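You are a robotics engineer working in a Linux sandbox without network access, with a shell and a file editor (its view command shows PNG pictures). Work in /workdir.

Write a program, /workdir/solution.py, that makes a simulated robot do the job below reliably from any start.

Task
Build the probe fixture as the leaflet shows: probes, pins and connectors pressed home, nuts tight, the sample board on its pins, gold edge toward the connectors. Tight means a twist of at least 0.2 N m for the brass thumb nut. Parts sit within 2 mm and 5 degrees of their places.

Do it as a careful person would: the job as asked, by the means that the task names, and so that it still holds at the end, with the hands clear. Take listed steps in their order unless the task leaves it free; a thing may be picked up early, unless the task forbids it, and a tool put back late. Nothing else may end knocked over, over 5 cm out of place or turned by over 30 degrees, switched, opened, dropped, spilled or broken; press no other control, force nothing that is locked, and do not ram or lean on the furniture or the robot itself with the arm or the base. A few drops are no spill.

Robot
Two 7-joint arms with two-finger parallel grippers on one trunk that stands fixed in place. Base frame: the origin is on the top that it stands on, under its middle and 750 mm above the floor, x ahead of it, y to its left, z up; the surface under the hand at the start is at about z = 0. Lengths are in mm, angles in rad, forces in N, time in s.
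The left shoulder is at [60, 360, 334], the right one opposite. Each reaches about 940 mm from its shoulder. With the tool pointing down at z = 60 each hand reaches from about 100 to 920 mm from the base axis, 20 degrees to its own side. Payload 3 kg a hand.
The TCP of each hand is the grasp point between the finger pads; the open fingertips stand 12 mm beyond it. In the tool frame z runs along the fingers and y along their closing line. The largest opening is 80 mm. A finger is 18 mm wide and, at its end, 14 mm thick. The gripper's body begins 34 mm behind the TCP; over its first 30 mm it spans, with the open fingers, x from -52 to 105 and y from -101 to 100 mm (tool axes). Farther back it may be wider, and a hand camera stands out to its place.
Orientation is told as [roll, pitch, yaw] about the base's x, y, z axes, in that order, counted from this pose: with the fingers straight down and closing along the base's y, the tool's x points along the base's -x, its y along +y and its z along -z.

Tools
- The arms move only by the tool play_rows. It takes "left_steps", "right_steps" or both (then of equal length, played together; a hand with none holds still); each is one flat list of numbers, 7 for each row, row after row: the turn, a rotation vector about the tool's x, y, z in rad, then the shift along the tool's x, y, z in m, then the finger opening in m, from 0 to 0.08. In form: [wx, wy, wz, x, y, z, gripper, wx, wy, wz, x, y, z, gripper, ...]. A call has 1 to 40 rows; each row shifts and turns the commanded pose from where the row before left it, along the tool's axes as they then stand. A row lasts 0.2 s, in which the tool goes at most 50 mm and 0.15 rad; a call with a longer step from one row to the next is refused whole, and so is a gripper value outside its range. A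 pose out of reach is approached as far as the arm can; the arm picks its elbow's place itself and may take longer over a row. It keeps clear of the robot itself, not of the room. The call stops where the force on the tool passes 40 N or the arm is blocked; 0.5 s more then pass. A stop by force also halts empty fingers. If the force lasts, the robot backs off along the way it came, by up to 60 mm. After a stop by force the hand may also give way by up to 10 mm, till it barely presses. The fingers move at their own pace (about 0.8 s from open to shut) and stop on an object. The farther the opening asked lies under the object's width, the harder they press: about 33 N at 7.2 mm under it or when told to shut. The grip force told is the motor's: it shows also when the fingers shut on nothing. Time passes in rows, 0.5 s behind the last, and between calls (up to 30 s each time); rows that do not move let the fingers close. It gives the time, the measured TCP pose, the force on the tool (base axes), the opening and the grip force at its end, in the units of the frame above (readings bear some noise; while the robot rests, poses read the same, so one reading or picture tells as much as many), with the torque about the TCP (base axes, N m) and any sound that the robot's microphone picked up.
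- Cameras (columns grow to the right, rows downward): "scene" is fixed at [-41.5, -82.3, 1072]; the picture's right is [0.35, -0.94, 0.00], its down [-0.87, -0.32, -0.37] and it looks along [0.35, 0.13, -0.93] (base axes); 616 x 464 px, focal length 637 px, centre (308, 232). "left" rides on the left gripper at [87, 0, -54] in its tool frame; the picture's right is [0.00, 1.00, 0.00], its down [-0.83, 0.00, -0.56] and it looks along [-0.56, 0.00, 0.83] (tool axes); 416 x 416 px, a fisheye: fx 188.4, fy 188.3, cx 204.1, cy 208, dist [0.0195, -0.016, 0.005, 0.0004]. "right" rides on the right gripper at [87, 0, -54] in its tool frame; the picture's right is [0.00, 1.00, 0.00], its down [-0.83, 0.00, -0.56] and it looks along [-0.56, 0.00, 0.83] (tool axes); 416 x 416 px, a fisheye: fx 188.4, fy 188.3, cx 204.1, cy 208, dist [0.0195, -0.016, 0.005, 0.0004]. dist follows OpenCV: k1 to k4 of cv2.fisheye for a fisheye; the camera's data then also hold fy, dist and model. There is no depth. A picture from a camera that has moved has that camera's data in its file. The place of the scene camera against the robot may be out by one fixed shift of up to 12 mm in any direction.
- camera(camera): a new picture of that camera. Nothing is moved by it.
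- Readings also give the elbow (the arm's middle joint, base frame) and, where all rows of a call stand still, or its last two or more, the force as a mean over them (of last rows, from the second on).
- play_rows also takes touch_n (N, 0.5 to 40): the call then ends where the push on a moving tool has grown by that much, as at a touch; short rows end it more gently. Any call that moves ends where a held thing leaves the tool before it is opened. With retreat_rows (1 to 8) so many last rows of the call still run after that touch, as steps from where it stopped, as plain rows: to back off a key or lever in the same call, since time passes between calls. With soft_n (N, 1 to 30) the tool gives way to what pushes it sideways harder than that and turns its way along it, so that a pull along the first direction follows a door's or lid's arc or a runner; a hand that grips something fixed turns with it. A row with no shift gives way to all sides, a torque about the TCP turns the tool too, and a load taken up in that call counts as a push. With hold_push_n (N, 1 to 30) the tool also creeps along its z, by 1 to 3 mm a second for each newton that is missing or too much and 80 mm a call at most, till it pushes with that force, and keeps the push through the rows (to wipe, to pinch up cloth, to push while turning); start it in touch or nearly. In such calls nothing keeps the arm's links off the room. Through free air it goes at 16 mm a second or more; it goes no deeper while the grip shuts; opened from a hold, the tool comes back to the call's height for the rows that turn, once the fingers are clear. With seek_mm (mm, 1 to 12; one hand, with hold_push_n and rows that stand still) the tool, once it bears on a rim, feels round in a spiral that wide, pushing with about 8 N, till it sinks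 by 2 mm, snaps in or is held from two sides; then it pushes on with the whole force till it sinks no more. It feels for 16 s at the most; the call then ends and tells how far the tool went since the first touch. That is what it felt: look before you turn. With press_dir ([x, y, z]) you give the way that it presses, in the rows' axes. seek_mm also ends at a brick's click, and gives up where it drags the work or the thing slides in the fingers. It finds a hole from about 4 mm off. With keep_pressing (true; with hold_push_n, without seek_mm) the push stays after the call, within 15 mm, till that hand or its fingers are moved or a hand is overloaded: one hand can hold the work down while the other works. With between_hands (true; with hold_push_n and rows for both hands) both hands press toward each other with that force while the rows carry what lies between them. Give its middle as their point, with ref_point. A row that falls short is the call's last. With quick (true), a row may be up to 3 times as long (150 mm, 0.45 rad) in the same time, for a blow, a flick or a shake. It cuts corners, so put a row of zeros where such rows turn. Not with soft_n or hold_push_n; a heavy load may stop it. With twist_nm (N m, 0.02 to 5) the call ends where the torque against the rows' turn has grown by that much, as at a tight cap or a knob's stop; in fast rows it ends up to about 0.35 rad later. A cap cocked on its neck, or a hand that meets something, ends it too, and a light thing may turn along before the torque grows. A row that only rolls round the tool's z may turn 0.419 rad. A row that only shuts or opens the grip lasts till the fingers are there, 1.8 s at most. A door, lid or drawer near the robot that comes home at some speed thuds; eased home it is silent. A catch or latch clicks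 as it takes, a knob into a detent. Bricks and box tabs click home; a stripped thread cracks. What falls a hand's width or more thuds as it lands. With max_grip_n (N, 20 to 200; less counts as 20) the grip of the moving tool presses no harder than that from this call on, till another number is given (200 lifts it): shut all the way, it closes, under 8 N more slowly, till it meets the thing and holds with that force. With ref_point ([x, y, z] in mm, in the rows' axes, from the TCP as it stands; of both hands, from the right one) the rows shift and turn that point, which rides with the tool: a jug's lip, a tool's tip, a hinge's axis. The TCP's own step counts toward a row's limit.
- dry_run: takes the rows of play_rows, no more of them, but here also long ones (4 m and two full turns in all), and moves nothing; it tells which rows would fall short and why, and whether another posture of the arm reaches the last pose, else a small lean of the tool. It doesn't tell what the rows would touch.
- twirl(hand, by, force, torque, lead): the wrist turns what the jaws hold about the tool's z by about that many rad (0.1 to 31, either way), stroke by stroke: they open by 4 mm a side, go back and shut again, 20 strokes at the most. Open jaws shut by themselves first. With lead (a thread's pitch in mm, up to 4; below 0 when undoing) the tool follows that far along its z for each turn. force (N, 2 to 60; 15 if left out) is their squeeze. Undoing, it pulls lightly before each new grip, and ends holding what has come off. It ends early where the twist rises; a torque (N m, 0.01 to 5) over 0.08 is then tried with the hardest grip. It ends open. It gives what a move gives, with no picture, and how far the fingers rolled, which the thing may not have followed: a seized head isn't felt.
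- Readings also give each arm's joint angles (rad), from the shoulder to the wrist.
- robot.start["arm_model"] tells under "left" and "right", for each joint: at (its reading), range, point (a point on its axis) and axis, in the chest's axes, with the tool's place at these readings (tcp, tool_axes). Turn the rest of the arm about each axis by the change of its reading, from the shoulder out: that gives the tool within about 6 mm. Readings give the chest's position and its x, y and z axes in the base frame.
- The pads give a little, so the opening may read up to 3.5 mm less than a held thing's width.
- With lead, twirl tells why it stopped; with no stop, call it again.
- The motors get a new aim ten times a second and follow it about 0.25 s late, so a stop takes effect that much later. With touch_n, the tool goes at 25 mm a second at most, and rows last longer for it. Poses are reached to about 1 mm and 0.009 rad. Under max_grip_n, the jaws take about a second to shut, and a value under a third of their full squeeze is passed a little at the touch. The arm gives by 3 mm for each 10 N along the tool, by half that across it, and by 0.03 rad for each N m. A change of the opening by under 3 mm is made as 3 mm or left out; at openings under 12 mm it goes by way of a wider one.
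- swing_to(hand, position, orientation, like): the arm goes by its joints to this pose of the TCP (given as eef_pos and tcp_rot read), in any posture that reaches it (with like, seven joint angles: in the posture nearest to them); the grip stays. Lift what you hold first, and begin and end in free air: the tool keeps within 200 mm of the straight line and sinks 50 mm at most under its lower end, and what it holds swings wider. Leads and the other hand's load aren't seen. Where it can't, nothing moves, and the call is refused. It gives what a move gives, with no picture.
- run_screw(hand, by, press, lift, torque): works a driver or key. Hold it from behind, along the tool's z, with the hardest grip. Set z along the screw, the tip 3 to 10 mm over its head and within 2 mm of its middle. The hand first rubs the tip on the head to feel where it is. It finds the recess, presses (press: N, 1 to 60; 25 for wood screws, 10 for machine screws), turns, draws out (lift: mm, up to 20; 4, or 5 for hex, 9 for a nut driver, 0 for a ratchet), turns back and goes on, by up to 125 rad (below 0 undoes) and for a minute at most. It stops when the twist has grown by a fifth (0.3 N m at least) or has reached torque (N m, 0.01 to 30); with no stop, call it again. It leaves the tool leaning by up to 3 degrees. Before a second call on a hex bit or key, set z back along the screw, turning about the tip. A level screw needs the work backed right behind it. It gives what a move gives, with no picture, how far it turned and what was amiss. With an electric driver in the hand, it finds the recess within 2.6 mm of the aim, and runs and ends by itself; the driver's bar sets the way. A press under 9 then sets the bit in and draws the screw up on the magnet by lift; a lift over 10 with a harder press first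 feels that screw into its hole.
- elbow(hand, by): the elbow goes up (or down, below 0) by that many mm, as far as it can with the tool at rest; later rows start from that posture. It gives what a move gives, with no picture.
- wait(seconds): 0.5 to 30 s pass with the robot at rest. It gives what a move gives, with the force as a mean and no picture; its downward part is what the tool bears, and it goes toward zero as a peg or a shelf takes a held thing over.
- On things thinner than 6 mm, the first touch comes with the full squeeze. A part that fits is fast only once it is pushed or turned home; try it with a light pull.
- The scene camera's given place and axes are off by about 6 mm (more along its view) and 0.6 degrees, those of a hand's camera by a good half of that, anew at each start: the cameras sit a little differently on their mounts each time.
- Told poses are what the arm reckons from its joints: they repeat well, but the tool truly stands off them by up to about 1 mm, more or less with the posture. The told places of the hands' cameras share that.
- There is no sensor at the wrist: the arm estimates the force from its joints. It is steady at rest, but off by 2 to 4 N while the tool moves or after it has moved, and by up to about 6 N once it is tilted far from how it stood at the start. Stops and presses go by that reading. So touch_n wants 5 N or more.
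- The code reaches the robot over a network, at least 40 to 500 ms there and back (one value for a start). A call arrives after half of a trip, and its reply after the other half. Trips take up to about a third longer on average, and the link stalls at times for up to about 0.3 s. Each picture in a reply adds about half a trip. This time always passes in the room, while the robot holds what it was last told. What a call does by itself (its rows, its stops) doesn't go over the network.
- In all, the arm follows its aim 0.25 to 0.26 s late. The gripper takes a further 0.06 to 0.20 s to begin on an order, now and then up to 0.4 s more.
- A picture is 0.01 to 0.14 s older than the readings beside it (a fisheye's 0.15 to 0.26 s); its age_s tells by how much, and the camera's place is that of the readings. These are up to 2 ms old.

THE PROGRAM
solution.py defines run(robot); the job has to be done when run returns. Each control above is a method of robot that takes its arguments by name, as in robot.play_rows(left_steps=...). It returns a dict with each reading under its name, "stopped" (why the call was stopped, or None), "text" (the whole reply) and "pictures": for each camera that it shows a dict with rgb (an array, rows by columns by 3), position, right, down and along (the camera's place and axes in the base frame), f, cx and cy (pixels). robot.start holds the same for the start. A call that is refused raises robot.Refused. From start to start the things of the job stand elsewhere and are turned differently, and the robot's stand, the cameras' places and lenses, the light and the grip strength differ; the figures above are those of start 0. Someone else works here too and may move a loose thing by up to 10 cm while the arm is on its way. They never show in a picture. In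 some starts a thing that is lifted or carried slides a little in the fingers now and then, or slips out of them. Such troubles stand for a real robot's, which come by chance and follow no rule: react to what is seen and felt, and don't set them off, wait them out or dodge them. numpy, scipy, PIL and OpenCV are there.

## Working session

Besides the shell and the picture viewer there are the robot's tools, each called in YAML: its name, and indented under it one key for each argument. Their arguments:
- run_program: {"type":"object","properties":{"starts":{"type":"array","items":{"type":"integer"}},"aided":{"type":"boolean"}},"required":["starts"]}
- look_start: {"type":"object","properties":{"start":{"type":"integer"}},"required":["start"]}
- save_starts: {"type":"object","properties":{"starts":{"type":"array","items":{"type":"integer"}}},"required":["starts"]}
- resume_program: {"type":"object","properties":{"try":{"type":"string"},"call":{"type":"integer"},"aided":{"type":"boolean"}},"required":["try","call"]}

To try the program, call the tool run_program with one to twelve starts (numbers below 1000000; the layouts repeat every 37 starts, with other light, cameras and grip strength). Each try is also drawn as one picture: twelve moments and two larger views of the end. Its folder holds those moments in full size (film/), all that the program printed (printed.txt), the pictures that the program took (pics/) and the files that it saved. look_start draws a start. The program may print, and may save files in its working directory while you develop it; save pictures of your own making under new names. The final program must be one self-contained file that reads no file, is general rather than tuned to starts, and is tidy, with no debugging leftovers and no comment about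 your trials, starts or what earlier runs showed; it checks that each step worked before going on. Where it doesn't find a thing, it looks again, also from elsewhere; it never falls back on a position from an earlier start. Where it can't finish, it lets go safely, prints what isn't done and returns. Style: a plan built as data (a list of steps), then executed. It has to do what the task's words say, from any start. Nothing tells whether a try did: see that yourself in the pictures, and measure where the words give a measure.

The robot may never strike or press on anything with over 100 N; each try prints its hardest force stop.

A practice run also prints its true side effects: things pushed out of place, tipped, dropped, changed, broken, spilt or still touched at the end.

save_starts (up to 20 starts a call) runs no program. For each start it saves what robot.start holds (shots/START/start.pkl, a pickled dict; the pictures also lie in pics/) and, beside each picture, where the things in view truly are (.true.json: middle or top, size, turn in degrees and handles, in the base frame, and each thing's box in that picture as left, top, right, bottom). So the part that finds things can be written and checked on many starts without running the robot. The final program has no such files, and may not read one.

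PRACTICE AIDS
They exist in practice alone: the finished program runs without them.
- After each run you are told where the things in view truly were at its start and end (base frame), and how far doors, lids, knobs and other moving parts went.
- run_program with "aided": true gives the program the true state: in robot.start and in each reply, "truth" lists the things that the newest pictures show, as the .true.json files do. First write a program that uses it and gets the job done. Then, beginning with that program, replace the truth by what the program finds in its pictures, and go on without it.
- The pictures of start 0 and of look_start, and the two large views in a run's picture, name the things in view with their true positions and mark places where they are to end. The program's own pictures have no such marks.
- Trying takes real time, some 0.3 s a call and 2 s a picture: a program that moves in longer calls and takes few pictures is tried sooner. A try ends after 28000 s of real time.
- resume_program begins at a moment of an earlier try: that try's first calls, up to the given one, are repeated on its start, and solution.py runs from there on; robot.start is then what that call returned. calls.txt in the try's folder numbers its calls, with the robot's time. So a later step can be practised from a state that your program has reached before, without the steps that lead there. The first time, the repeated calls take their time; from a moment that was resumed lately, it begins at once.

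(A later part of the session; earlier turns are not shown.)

View /workdir/w/m.png

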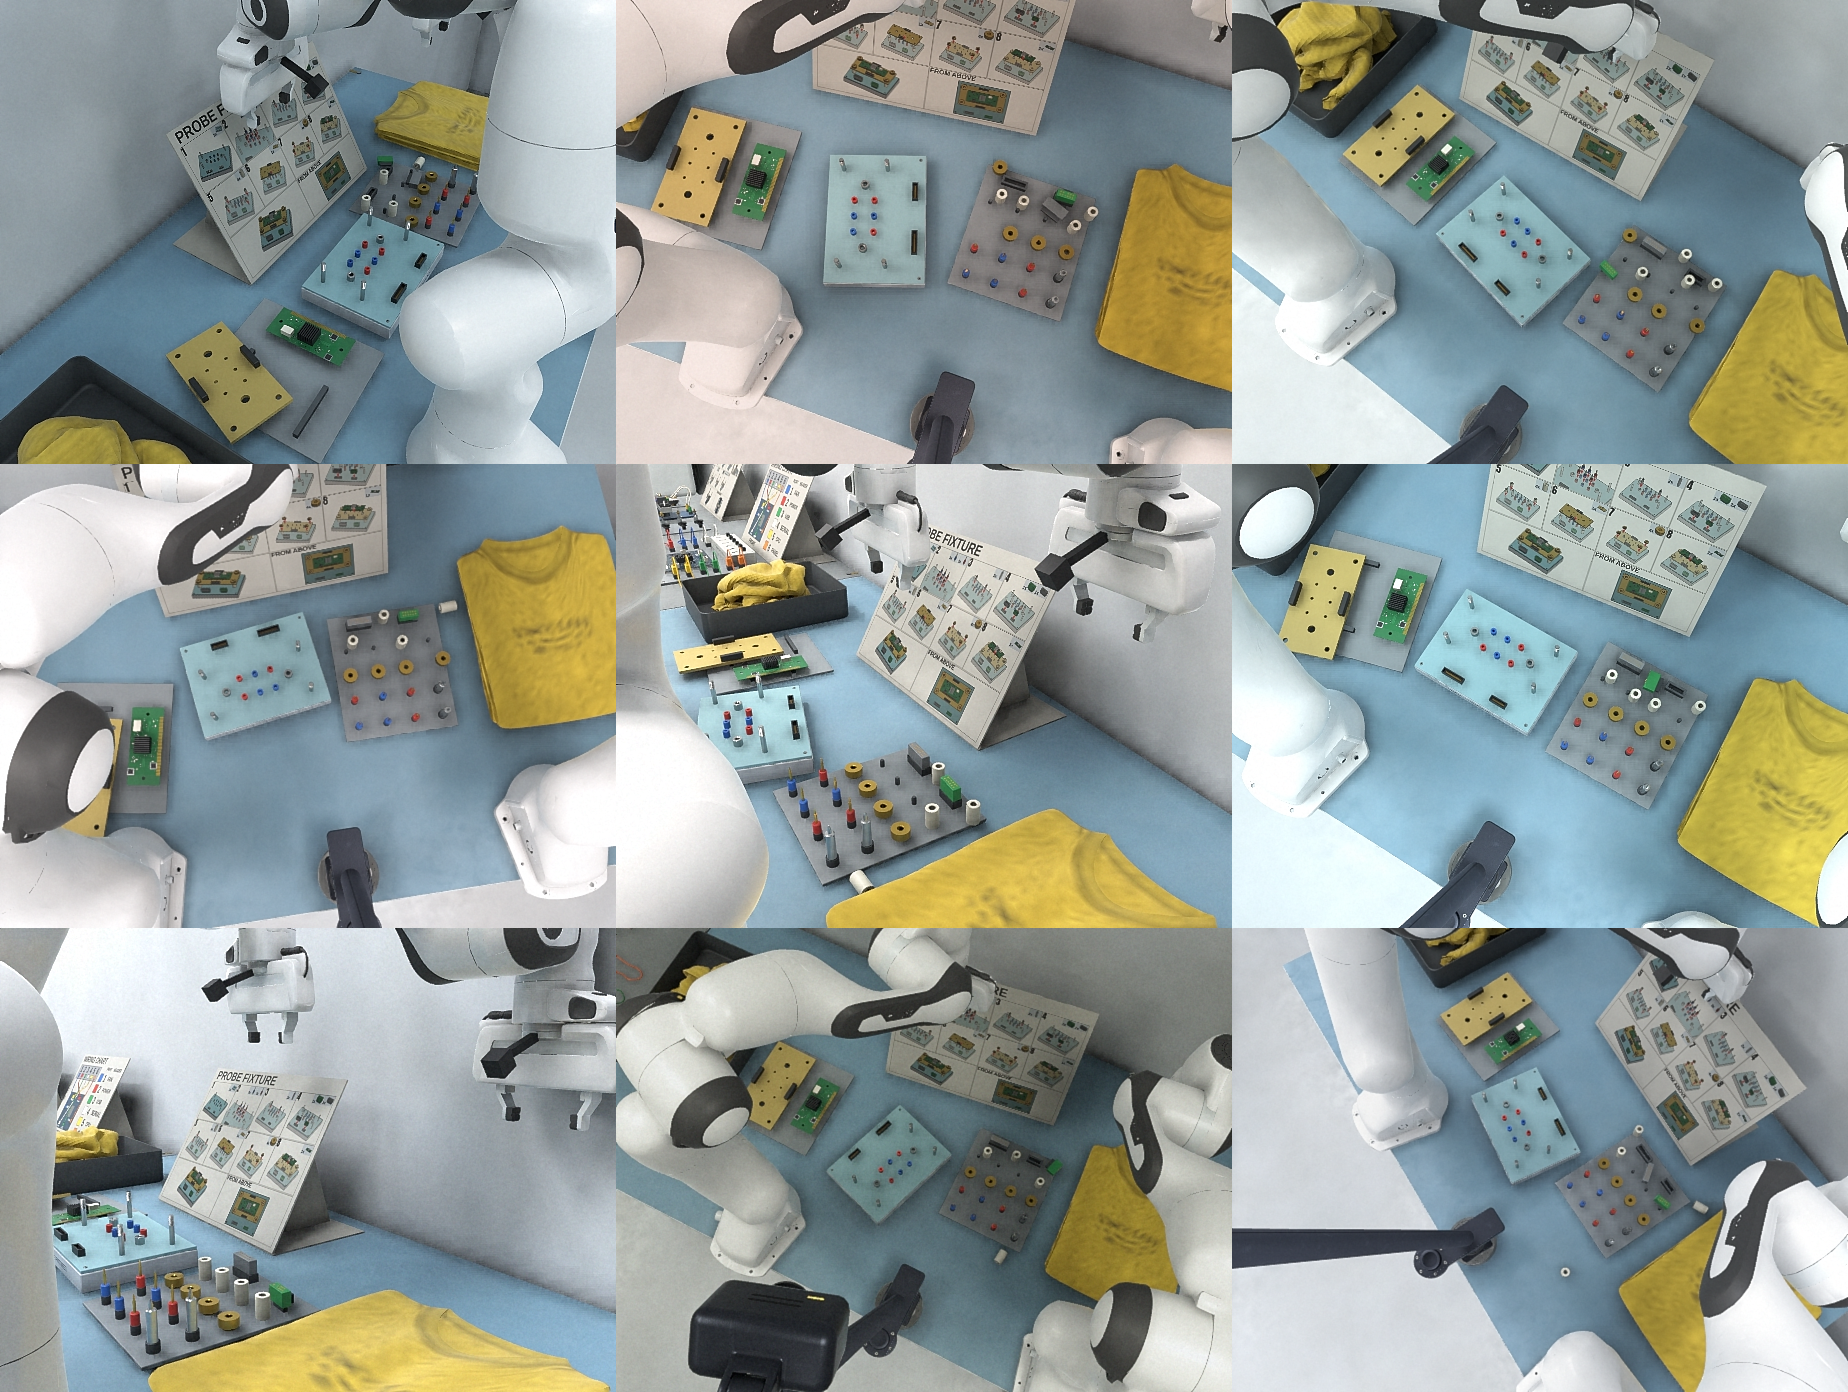

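View /workdir/w/m2.png

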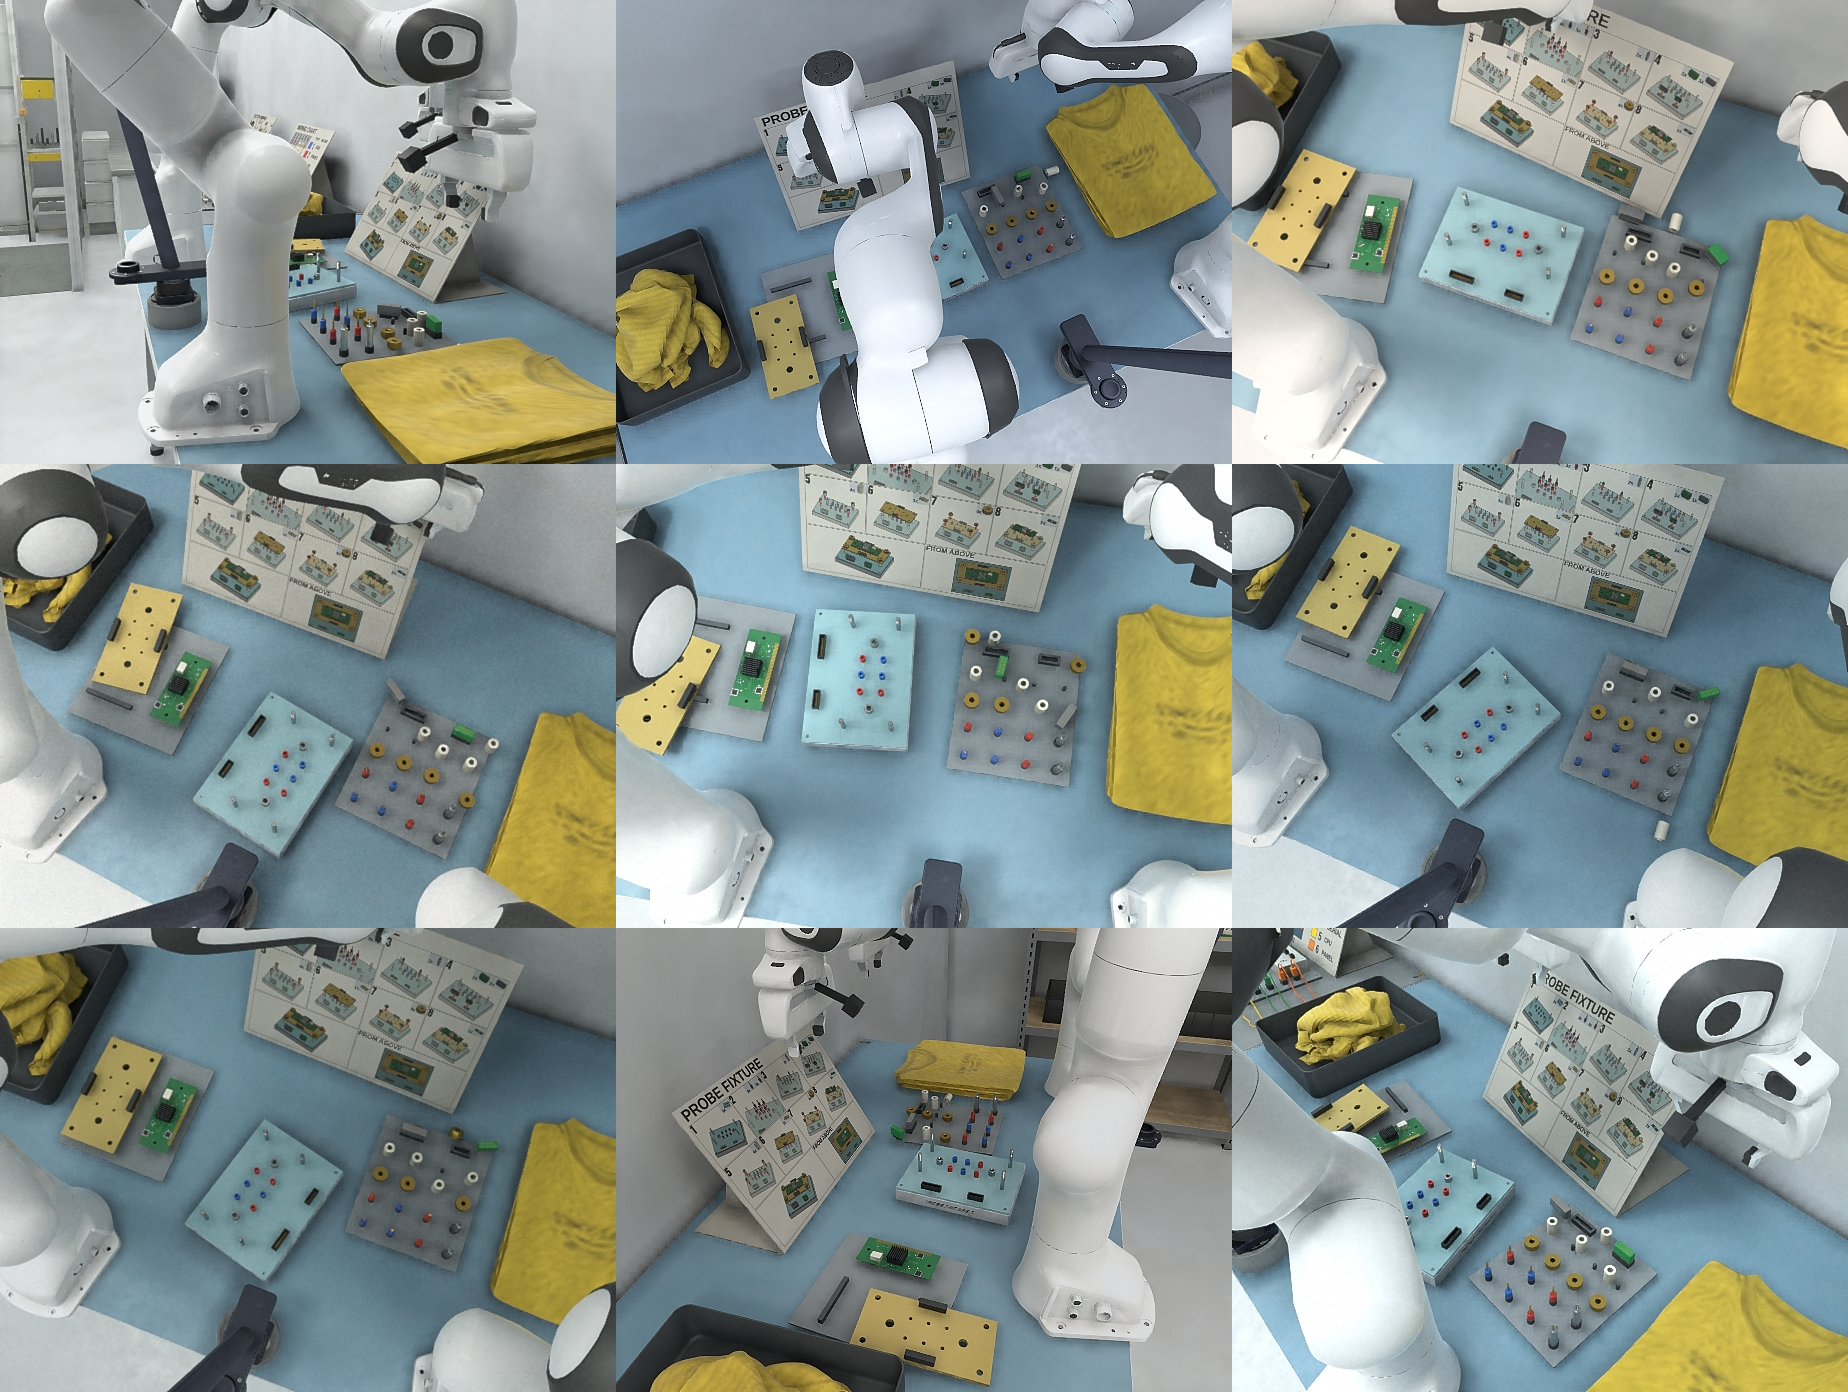

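View /workdir/w/m3.png

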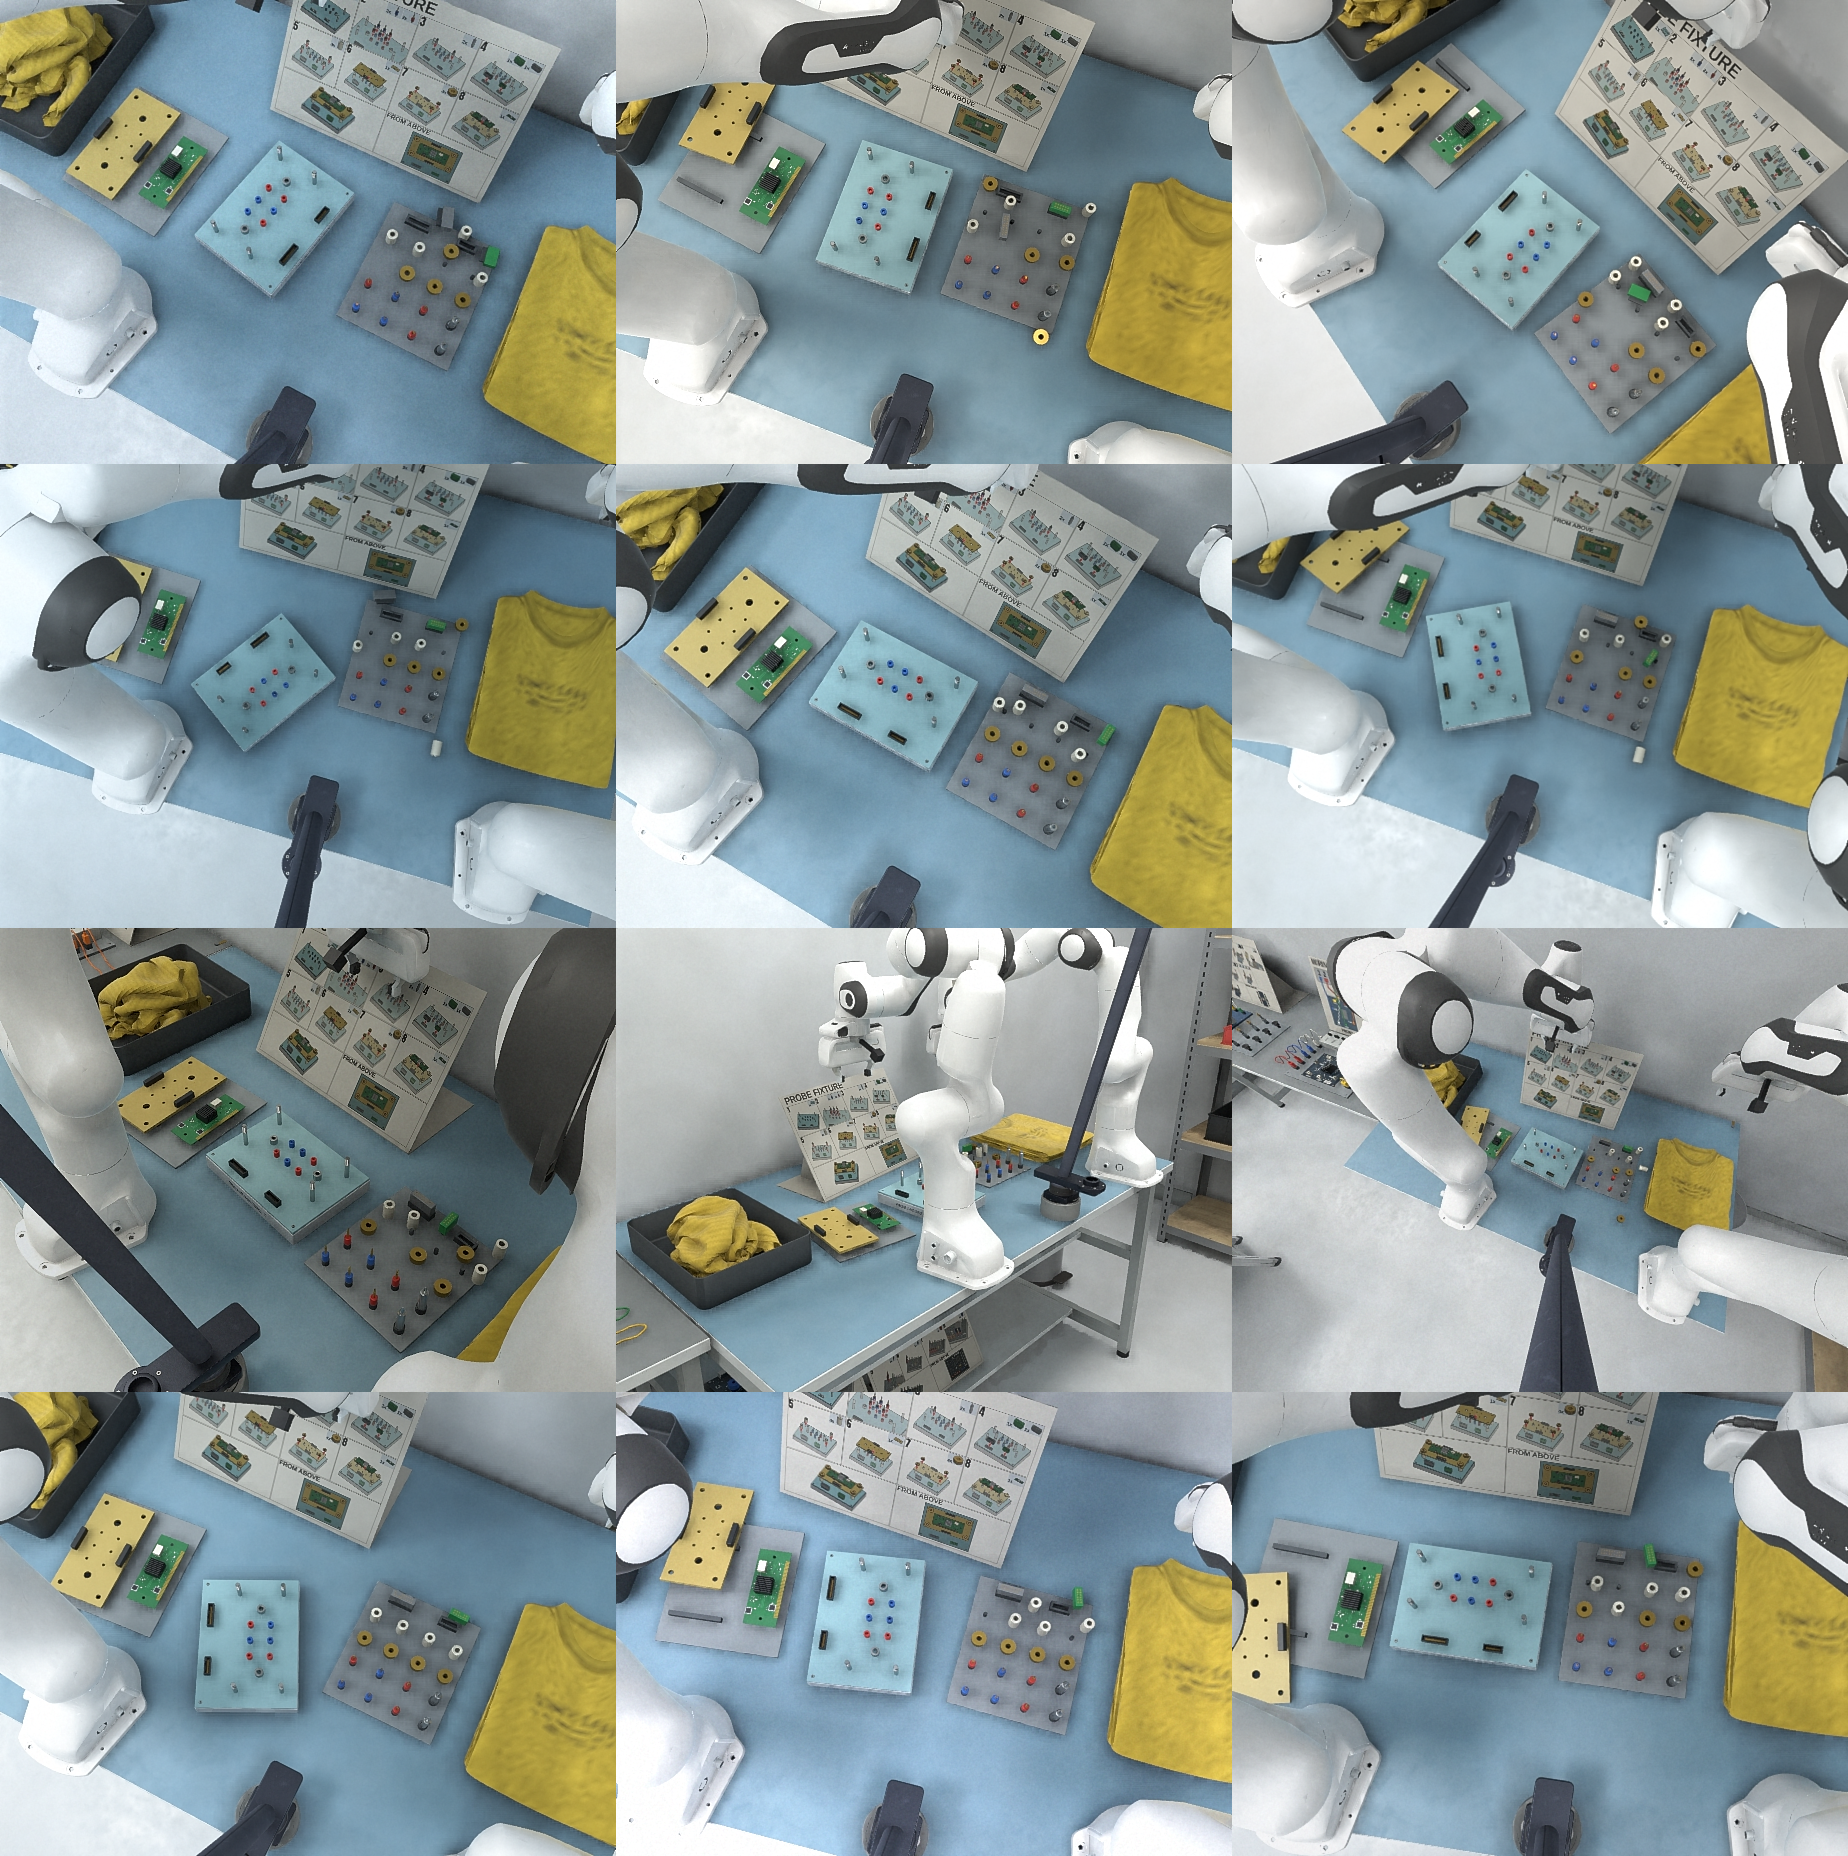

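```bash
cd /workdir; cat > w/tab.py <<'E'
import json,glob,collections
names=collections.Counter()
for s in range(37):
    T={}
    for c in ('scene','left','right'):
        for t in json.load(open(f'shots/{s}/pics/000_{c}.true.json'))['things']:
            T[(t['name'],tuple(t['centre']))]=t
    out=[]
    for (n,c),t in sorted(T.items()):
        names[n]+=1
        if 'probe' in n or 'locating' in n: continue
        if n=='white spacer' and t['tilt']==0 and t['foot_top_z'][0]==7: continue
        extra={k:v for k,v in t.items() if k not in('name','centre','size','yaw','tilt','foot_top_z','box')}
        nn=''.join(w[:3] for w in n.split())
        out.append(f"{nn}{tuple(int(x) for x in c)} y{t['yaw']:.0f}"+(f" t{t['tilt']}" if t['tilt'] else '')+(f" z{t['foot_top_z'][0]:.0f}" if 'base' not in n and 'board' not in n else '')+(str(extra) if extra else ''))
    print(s,'; '.join(out))
print(names)
E
python3 w/tab.py
```

```text
0 fixbas(316, 130, 40) y-172; gresamboa(332, 311, 28) y6; grecon(423, -89, 25) y-92 z11; guipla(403, 441, 25) y-176 t9 z0
1 fixbas(315, 165, 40) y-90; gresamboa(294, 349, 28) y-3; grecon(427, -40, 25) y-90 z11; guipla(212, 491, 24) y11 t8 z0
2 fixbas(315, 165, 40) y-90; gresamboa(298, 360, 28) y3; grecon(405, 5, 14) y-109 t90 z7; guipla(252, 497, 27) y171 z17
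3 fixbas(308, 106, 40) y158; gresamboa(287, 301, 28) y8; grecon(392, -114, 21) y85 z7; guipla(227, 432, 27) y-1 z17; whispa(468, -115, 8) y90 t90 z0
4 fixbas(264, 196, 40) y178; gresamboa(319, 351, 28) y-3; grecon(427, -40, 25) y-90 z11; guipla(300, 492, 27) y-13 z17
5 fixbas(250, 174, 40) y162; gresamboa(287, 377, 28) y7; grecon(427, -46, 25) y-95 z11; guipla(272, 487, 27) y7 z17
6 fixbas(300, 184, 40) y171; gresamboa(335, 404, 28) y0; grecon(427, 10, 25) y-90 z11; guipla(417, 543, 25) y-20 t8 z0; whispa(396, -155, 8) y3 t90 z-3
7 fixbas(280, 182, 40) y-162; gresamboa(311, 366, 28) y3; grecon(427, -40, 25) y-90 z11; guipla(385, 480, 25) y-168 t8 z0
8 fixbas(315, 215, 40) y-90; gresamboa(332, 408, 28) y-2; grecon(427, 10, 25) y-90 z11; guipla(409, 570, 25) y-3 t17 z0
9 fixbas(315, 115, 40) y-90; gresamboa(336, 301, 28) y2; grecon(369, -174, 14) y102 t90 z7; guipla(404, 434, 26) y159 t9 z0; whispa(387, -244, 8) y-177 t90 z0
10 fixbas(282, 215, 40) y19; gresamboa(280, 433, 28) y5; grecon(402, -69, 14) y68 t90 z7; guipla(271, 544, 27) y5 z17
11 fixbas(276, 165, 40) y-100; gresamboa(324, 374, 28) y-4; grecon(427, -40, 25) y-90 z11; guipla(332, 485, 27) y-4 z17
12 fixbas(361, 107, 40) y99; gresamboa(264, 312, 28) y-9; grecon(427, -90, 25) y-90 z11; guipla(231, 423, 26) y167 t5 z7; whispa(439, -259, 8) y4 t90 z0
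13 fixbas(234, 163, 40) y76; gresamboa(327, 379, 28) y-4; grecon(427, -40, 25) y-90 z11; guipla(271, 492, 27) y-3 z17; whispa(260, -209, 8) y4 t90 z0
14 fixbas(315, 165, 40) y-90; gresamboa(315, 367, 28) y15; grecon(431, -38, 25) y-89 z11; guipla(249, 492, 27) y-162 z17
15 fixbas(315, 115, 40) y-90; gresamboa(322, 318, 28) y7; grecon(427, -90, 25) y-90 z11; guipla(235, 476, 24) y-178 t16 z0
16 fixbas(271, 163, 40) y161; gresamboa(320, 383, 28) y-1; grecon(427, -40, 25) y-90 z11; guipla(323, 494, 27) y-1 z17; whispa(192, -151, 8) y-97 t90 z-3
17 fixbas(235, 163, 40) y83; gresamboa(327, 360, 28) y4; grecon(402, -82, 21) y35 z7; guipla(319, 471, 27) y4 z17; whispa(130, -160, 15) y-65 z0; whispa(459, -206, 8) y26 t90 z0
18 fixbas(248, 64, 40) y-165; gresamboa(325, 249, 28) y0; grecon(387, -131, 21) y143 z7; guipla(333, 394, 27) y-13 z17; whispa(442, -309, 8) y24 t90 z-3
19 fixbas(315, 215, 40) y-90; gresamboa(318, 399, 28) y-7; grecon(401, -4, 25) y1 z11; guipla(278, 559, 26) y175 t5 z7; whispa(414, -155, 8) y-2 t90 z0
20 fixbas(315, 165, 40) y-90; gresamboa(278, 381, 28) y11; grecon(458, -16, 9) y-92 t100 z0; guipla(275, 518, 27) y-2 z17; whispa(470, -93, 8) y-89 t90 z0
21 fixbas(221, 30, 40) y174; gresamboa(283, 249, 28) y4; grecon(443, -93, 21) y57 z7; guipla(335, 373, 26) y-169 t5 z7
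22 fixbas(343, 177, 40) y-174; gresamboa(331, 352, 28) y-2; grecon(330, -165, 21) y-27 z7; guipla(276, 493, 26) y169 t5 z7
23 fixbas(233, 69, 40) y157; gresamboa(331, 269, 28) y1; grecon(427, -140, 25) y-90 z11; guipla(391, 397, 27) y0 z17; whispa(192, -277, 8) y93 t90 z-3
24 fixbas(223, 61, 40) y-14; gresamboa(304, 281, 28) y-1; grecon(427, -140, 25) y-90 z11; guipla(305, 392, 27) y-1 z17
25 fixbas(264, 140, 40) y175; gresamboa(327, 379, 28) y-5; grecon(427, -40, 25) y-90 z11; guipla(241, 512, 23) y-177 t7 z0; whispa(374, -207, 8) y177 t90 z-3
26 fixbas(260, -151, 40) y16; gresamboa(295, 63, 28) y-6; grecon(419, -290, 21) y-96 z7; guipla(234, 178, 26) y-180 t9 z0
27 fixbas(324, 184, 40) y-11; gresamboa(316, 387, 28) y-5; grecon(458, -77, 12) y-165 t93 z0; guipla(325, 497, 27) y-5 z17
28 fixbas(313, 149, 40) y1; gresamboa(295, 354, 28) y-7; grecon(364, -50, 21) y11 z7; guipla(406, 483, 24) y0 t8 z0
29 fixbas(289, 146, 40) y-168; gresamboa(344, 384, 28) y8; grecon(427, -40, 25) y-90 z11; guipla(273, 492, 26) y15 t5 z7
30 fixbas(224, 168, 40) y145; gresamboa(281, 399, 28) y-2; grecon(461, -17, 11) y110 t102 z0; guipla(285, 510, 27) y-2 z17; whispa(192, -193, 8) y92 t90 z-3
31 fixbas(315, 165, 40) y-90; gresamboa(261, 370, 28) y-9; grecon(427, -40, 25) y-90 z11; guipla(279, 479, 27) y-9 z17
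32 fixbas(254, 166, 40) y-150; gresamboa(335, 354, 28) y0; grecon(427, -40, 25) y-90 z11; guipla(406, 491, 26) y-20 t9 z0; whispa(193, -185, 8) y-88 t90 z-3
33 fixbas(315, 215, 40) y-90; gresamboa(295, 412, 28) y7; grecon(427, 10, 25) y-90 z11; guipla(282, 523, 27) y7 z17
34 fixbas(270, 196, 40) y-175; gresamboa(290, 372, 28) y-8; grecon(427, -40, 25) y-90 z11; guipla(306, 482, 27) y-8 z17
35 fixbas(278, 150, 40) y-96; gresamboa(261, 356, 28) y-7; grecon(427, -40, 25) y-90 z11; guipla(283, 489, 27) y12 z17; whispa(377, -209, 8) y-179 t90 z-3
36 fixbas(236, 162, 40) y-154; gresamboa(283, 373, 28) y4; grecon(427, -40, 25) y-90 z11; guipla(275, 483, 27) y4 z17
Counter({'white spacer': 148, 'blue probe': 111, 'red probe': 111, 'locating pin': 74, 'fixture base': 37, 'green sample board': 37, 'grey connector': 37, 'guide plate': 37})
```

```bash
cd /workdir; cat > solution.py <<'E'
import numpy as np, os, time
from scipy.spatial.transform import Rotation as Rot
R0=np.diag([-1.,1,-1])
def rot(rpy): return Rot.from_euler('xyz',rpy).as_matrix()@R0
def run(robot):
    print(os.getcwd(), os.listdir('.'), os.path.exists('/workdir/w'), [a for a in dir(robot) if not a.startswith('_')])
    st={'r':robot.start}
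    def pose(h): return np.array(st['r'][h+'_eef_pos']), rot(st['r'][h+'_tcp_rot'])
    def go(h,p,rpy,g=0.08):
        p0,Ra=pose(h); Rb=rot(rpy); p=np.array(p,float)
        rv=Rot.from_matrix(Ra.T@Rb).as_rotvec()
        n=int(max(1,np.ceil(np.linalg.norm(p-p0)/40),np.ceil(np.linalg.norm(rv)/0.14)))
        rows=[];R=Ra
        for i in range(n):
            rows+=list(rv/n)+list(R.T@(p-p0)/n/1000)+[g]
            R=R@Rot.from_rotvec(rv/n).as_matrix()
        t=time.time()
        st['r']=r=robot.play_rows(**{h+'_steps':[float(x) for x in rows]})
        print('go',h,p,rpy,'->',r[h+'_eef_pos'],r[h+'_tcp_rot'],r['stopped'],list(r['pictures']),r['clock'],round(time.time()-t,2))
        return r
    def cam(c):
        t=time.time(); r=robot.camera(camera=c); print('cam',c,round(time.time()-t,2),list(r.keys())); return r
    r=go('left',[400,400,300],[0,0,0]); print(r['text'])
    r=cam('scene'); print(r['text'])
    go('right',[400,-200,300],[0,0,0])
    for y in (200,100,0):
        go('right',[470,y,230],[0,-0.35,0]); cam('right')
    for y in (200,100,0):
        go('right',[440,y,130],[0,-0.35,0]); cam('right')
    go('right',[400,130,200],[0,0.3,0]); cam('right')
    go('right',[400,-130,200],[0,0.3,0]); cam('right')
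    go('right',[400,-130,110],[0,0.0,0]); cam('right')
    go('right',[300,-130,110],[0,0.0,0]); cam('right')
E
```

```text
(no output)
```

run_program:
  starts: [0]
  aided: true

```text
start 0: the program ran to its end; ended at 29 s after 23 calls; force stops 0; side effects: none; picture: runs/004_start0/film.png
truly, at the start (base frame, mm): fixture base middle [316.0, 130.0, 40.0], turned -172.0 degrees; white spacer middle [412.0, -135.0, 22.0], turned 73.0 degrees; white spacer middle [377.0, -108.0, 22.0], turned -92.0 degrees; white spacer middle [375.0, -158.0, 22.0], turned -92.0 degrees; white spacer middle [398.0, -227.0, 22.0], turned -39.0 degrees; guide plate middle [403.0, 441.0, 25.0], turned -176.0 degrees; green sample board middle [332.0, 311.0, 28.0], turned 6.0 degrees; red probe middle [237.0, -153.0, 32.0], turned -92.0 degrees; blue probe middle [240.0, -53.0, 32.0], turned -92.0 degrees; red probe middle [283.0, -155.0, 32.0], turned -92.0 degrees; blue probe middle [239.0, -103.0, 32.0], turned -92.0 degrees; blue probe middle [285.0, -105.0, 32.0], turned -92.0 degrees; red probe middle [286.0, -55.0, 32.0], turned -92.0 degrees; locating pin middle [235.0, -203.0, 38.0], turned -92.0 degrees; locating pin middle [281.0, -205.0, 38.0], turned -92.0 degrees; grey connector middle [423.0, -89.0, 25.0], turned -92.0 degrees
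truly, at the end (base frame, mm): fixture base middle [316.0, 130.0, 40.0], turned -172.0 degrees; white spacer middle [412.0, -135.0, 22.0], turned 73.0 degrees; white spacer middle [377.0, -108.0, 22.0], turned -92.0 degrees; white spacer middle [375.0, -158.0, 22.0], turned -92.0 degrees; white spacer middle [398.0, -227.0, 22.0], turned -39.0 degrees; guide plate middle [403.0, 441.0, 25.0], turned -176.0 degrees; green sample board middle [332.0, 311.0, 28.0], turned 6.0 degrees; red probe middle [237.0, -153.0, 32.0], turned -92.0 degrees; blue probe middle [240.0, -53.0, 32.0], turned -92.0 degrees; red probe middle [283.0, -155.0, 32.0], turned -92.0 degrees; blue probe middle [239.0, -103.0, 32.0], turned -92.0 degrees; blue probe middle [285.0, -105.0, 32.0], turned -92.0 degrees; red probe middle [286.0, -55.0, 32.0], turned -92.0 degrees; locating pin middle [235.0, -203.0, 38.0], turned -92.0 degrees; locating pin middle [281.0, -205.0, 38.0], turned -92.0 degrees; grey connector middle [423.0, -89.0, 25.0], turned -92.0 degrees
3, 0.0, -0.07]
left_opening: 79.9
left_grip_force: 0.1
left_joint angles: [0.049, -0.625, -0.162, 2.744, -0.108, 1.018, -0.028]
left_elbow: [-58.1, 379.0, 637.8]
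right_eef_pos: [523.2, -421.9, 251.6]
right_tcp_rot: [0.0, 0.0, -0.002]
right_wrist_force: [0.2, 0.3, 1.2]
right_moment: [-0.09, 0.04, -0.05]
right_opening: 79.9
right_grip_force: 0.1
right_joint angles: [-0.14, -0.129, 0.007, 2.443, 0.002, 0.827, -0.133]
right_elbow: [101.2, -365.0, 658.2]
left joints allow a turn about the tool's z of: [4.538, -3.142]
chest position: [-0.0, 0.2, 334.1]
chest axes: [[1.0, 0.0001, 0.0], [-0.0001, 1.0, 0.0], [0.0, 0.0, 1.0]]
cam scene 1.41 ['stopped', 'text', 'taken', 'truth', 'pictures']
taken
go right [ 400. -200.  300.] [0, 0, 0] -> [399.6, -199.9, 299.6] [-0.002, -0.002, -0.002] None [] 5.1 2.95
go right [470. 200. 230.] [0, -0.35, 0] -> [468.5, 200.6, 230.1] [-0.002, -0.345, 0.0] None [] 8.3 4.07
cam right 2.15 ['stopped', 'text', 'taken', 'truth', 'pictures']
go right [470. 100. 230.] [0, -0.35, 0] -> [471.0, 100.0, 230.4] [0.005, -0.354, 0.002] None [] 10.2 1.85
cam right 1.6 ['stopped', 'text', 'taken', 'truth', 'pictures']
go right [470.   0. 230.] [0, -0.35, 0] -> [470.4, -0.9, 229.3] [0.005, -0.352, 0.002] None [] 12.1 1.8
cam right 1.65 ['stopped', 'text', 'taken', 'truth', 'pictures']
go right [440. 200. 130.] [0, -0.35, 0] -> [440.0, 200.7, 128.4] [-0.007, -0.347, -0.002] None [] 14.6 2.48
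cam right 2.23 ['stopped', 'text', 'taken', 'truth', 'pictures']
go right [440. 100. 130.] [0, -0.35, 0] -> [439.5, 99.4, 130.8] [0.002, -0.351, 0.002] None [] 16.5 1.91
cam right 1.34 ['stopped', 'text', 'taken', 'truth', 'pictures']
go right [440.   0. 130.] [0, -0.35, 0] -> [440.2, 0.7, 130.9] [0.003, -0.351, 0.0] None [] 18.4 1.79
cam right 1.53 ['stopped', 'text', 'taken', 'truth', 'pictures']
go right [400. 130. 200.] [0, 0.3, 0] -> [400.3, 130.4, 198.8] [-0.002, 0.3, 0.002] None [] 20.9 2.28
cam right 2.32 ['stopped', 'text', 'taken', 'truth', 'pictures']
go right [ 400. -130.  200.] [0, 0.3, 0] -> [399.1, -129.4, 200.7] [-0.005, 0.3, -0.009] None [] 24.3 3.43
cam right 1.51 ['stopped', 'text', 'taken', 'truth', 'pictures']
go right [ 400. -130.  110.] [0, 0.0, 0] -> [399.7, -129.8, 110.2] [0.005, 0.005, -0.002] None [] 26.2 1.53
cam right 1.85 ['stopped', 'text', 'taken', 'truth', 'pictures']
go right [ 300. -130.  110.] [0, 0.0, 0] -> [300.5, -131.0, 109.4] [0.0, -0.003, 0.0] None [] 28.1 1.65
cam right 1.5 ['stopped', 'text', 'taken', 'truth', 'pictures']
```

```bash
cd /workdir; ls runs/004_start0 runs/004_start0/pics; head -30 runs/004_start0/printed.txt; cat runs/004_start0/calls.txt | cut -c1-200 | head
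```

```text
runs/004_start0:
calls.txt
film
film.png
pics
printed.txt
solution.py

runs/004_start0/pics:
000_left.json
000_left.png
000_right.json
000_right.png
000_scene.json
000_scene.png
002_scene.json
002_scene.png
006_right.json
006_right.png
008_right.json
008_right.png
010_right.json
010_right.png
013_right.json
013_right.png
015_right.json
015_right.png
017_right.json
017_right.png
020_right.json
020_right.png
022_right.json
022_right.png
025_right.json
025_right.png
027_right.json
027_right.png
/workdir/runs/004_start0 ['.link', 'solution.py', 'printed.txt', 'pics'] True ['Refused', 'start']
go left [400. 400. 300.] [0, 0, 0] -> [399.7, 399.7, 299.6] [-0.002, -0.002, -0.001] None [] 2.3 2.63
clock: 2.3
left_eef_pos: [399.7, 399.7, 299.6]
left_tcp_rot: [-0.002, -0.002, -0.001]
left_wrist_force: [-0.8, 0.8, -0.9]
left_moment: [-0.03, 0.0, -0.07]
left_opening: 79.9
left_grip_force: 0.1
left_joint angles: [0.049, -0.625, -0.162, 2.744, -0.108, 1.018, -0.028]
left_elbow: [-58.1, 379.0, 637.8]
right_eef_pos: [523.2, -421.9, 251.6]
right_tcp_rot: [0.0, 0.0, -0.002]
right_wrist_force: [0.2, 0.3, 1.2]
right_moment: [-0.09, 0.04, -0.05]
right_opening: 79.9
right_grip_force: 0.1
right_joint angles: [-0.14, -0.129, 0.007, 2.443, 0.002, 0.827, -0.133]
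right_elbow: [101.2, -365.0, 658.2]
left joints allow a turn about the tool's z of: [4.538, -3.142]
chest position: [-0.0, 0.2, 334.1]
chest axes: [[1.0, 0.0001, 0.0], [-0.0001, 1.0, 0.0], [0.0, 0.0, 1.0]]
cam scene 1.41 ['stopped', 'text', 'taken', 'truth', 'pictures']
taken
go right [ 400. -200.  300.] [0, 0, 0] -> [399.6, -199.9, 299.6] [-0.002, -0.002, -0.002] None [] 5.1 2.95
go right [470. 200. 230.] [0, -0.35, 0] -> [468.5, 200.6, 230.1] [-0.002, -0.345, 0.0] None [] 8.3 4.07
cam right 2.15 ['stopped', 'text', 'taken', 'truth', 'pictures']
go right [470. 100. 230.] [0, -0.35, 0] -> [471.0, 100.0, 230.4] [0.005, -0.354, 0.002] None [] 10.2 1.85
cam right 1.6 ['stopped', 'text', 'taken', 'truth', 'pictures']
go right [470.   0. 230.] [0, -0.35, 0] -> [470.4, -0.9, 229.3] [0.005, -0.352, 0.002] None [] 12.1 1.8
1 2.3 s play_rows
2 2.6 s camera
3 5.1 s play_rows
4 8.3 s play_rows
5 8.6 s camera
6 10.2 s play_rows
7 10.5 s camera
8 12.1 s play_rows
9 12.4 s camera
10 14.6 s play_rows
```

```bash
cd /workdir; cat > w/v.py <<'E'
"""v.py out cols scale [crop=x0,y0,x1,y1] files... : hand pictures turned upright"""
import sys, cv2, numpy as np, os
out,cols,scale=sys.argv[1],int(sys.argv[2]),float(sys.argv[3]); fs=sys.argv[4:]
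crop=None; flip=True
while '=' in fs[0]:
    k,v=fs.pop(0).split('=')
    if k=='crop': crop=[int(x) for x in v.split(',')]
    if k=='flip': flip=bool(int(v))
ims=[]
for f in fs:
    i=cv2.imread(f)
    if crop: i=i[crop[1]:crop[3],crop[0]:crop[2]]
    if flip and ('left' in f or 'right' in f): i=i[::-1,::-1]
    i=cv2.resize(i,None,fx=scale,fy=scale,interpolation=cv2.INTER_CUBIC if scale>1 else cv2.INTER_AREA)
    cv2.putText(i,os.path.basename(f)[:-4],(3,14),0,0.5,(0,255,255),1)
    ims.append(i)
h=max(i.shape[0] for i in ims); w=max(i.shape[1] for i in ims)
rows=(len(ims)+cols-1)//cols
M=np.zeros((rows*h,cols*w,3),np.uint8)
for k,i in enumerate(ims):
    r,c=divmod(k,cols); M[r*h:r*h+i.shape[0],c*w:c*w+i.shape[1]]=i
cv2.imwrite(out,M)
E
P=runs/004_start0/pics; python3 w/v.py w/m.png 2 2.2 $P/006_right.png $P/010_right.png $P/013_right.png $P/017_right.png;  python3 w/v.py w/m2.png 2 2.2 $P/020_right.png $P/022_right.png $P/025_right.png $P/027_right.png
```

```text
(no output)
```

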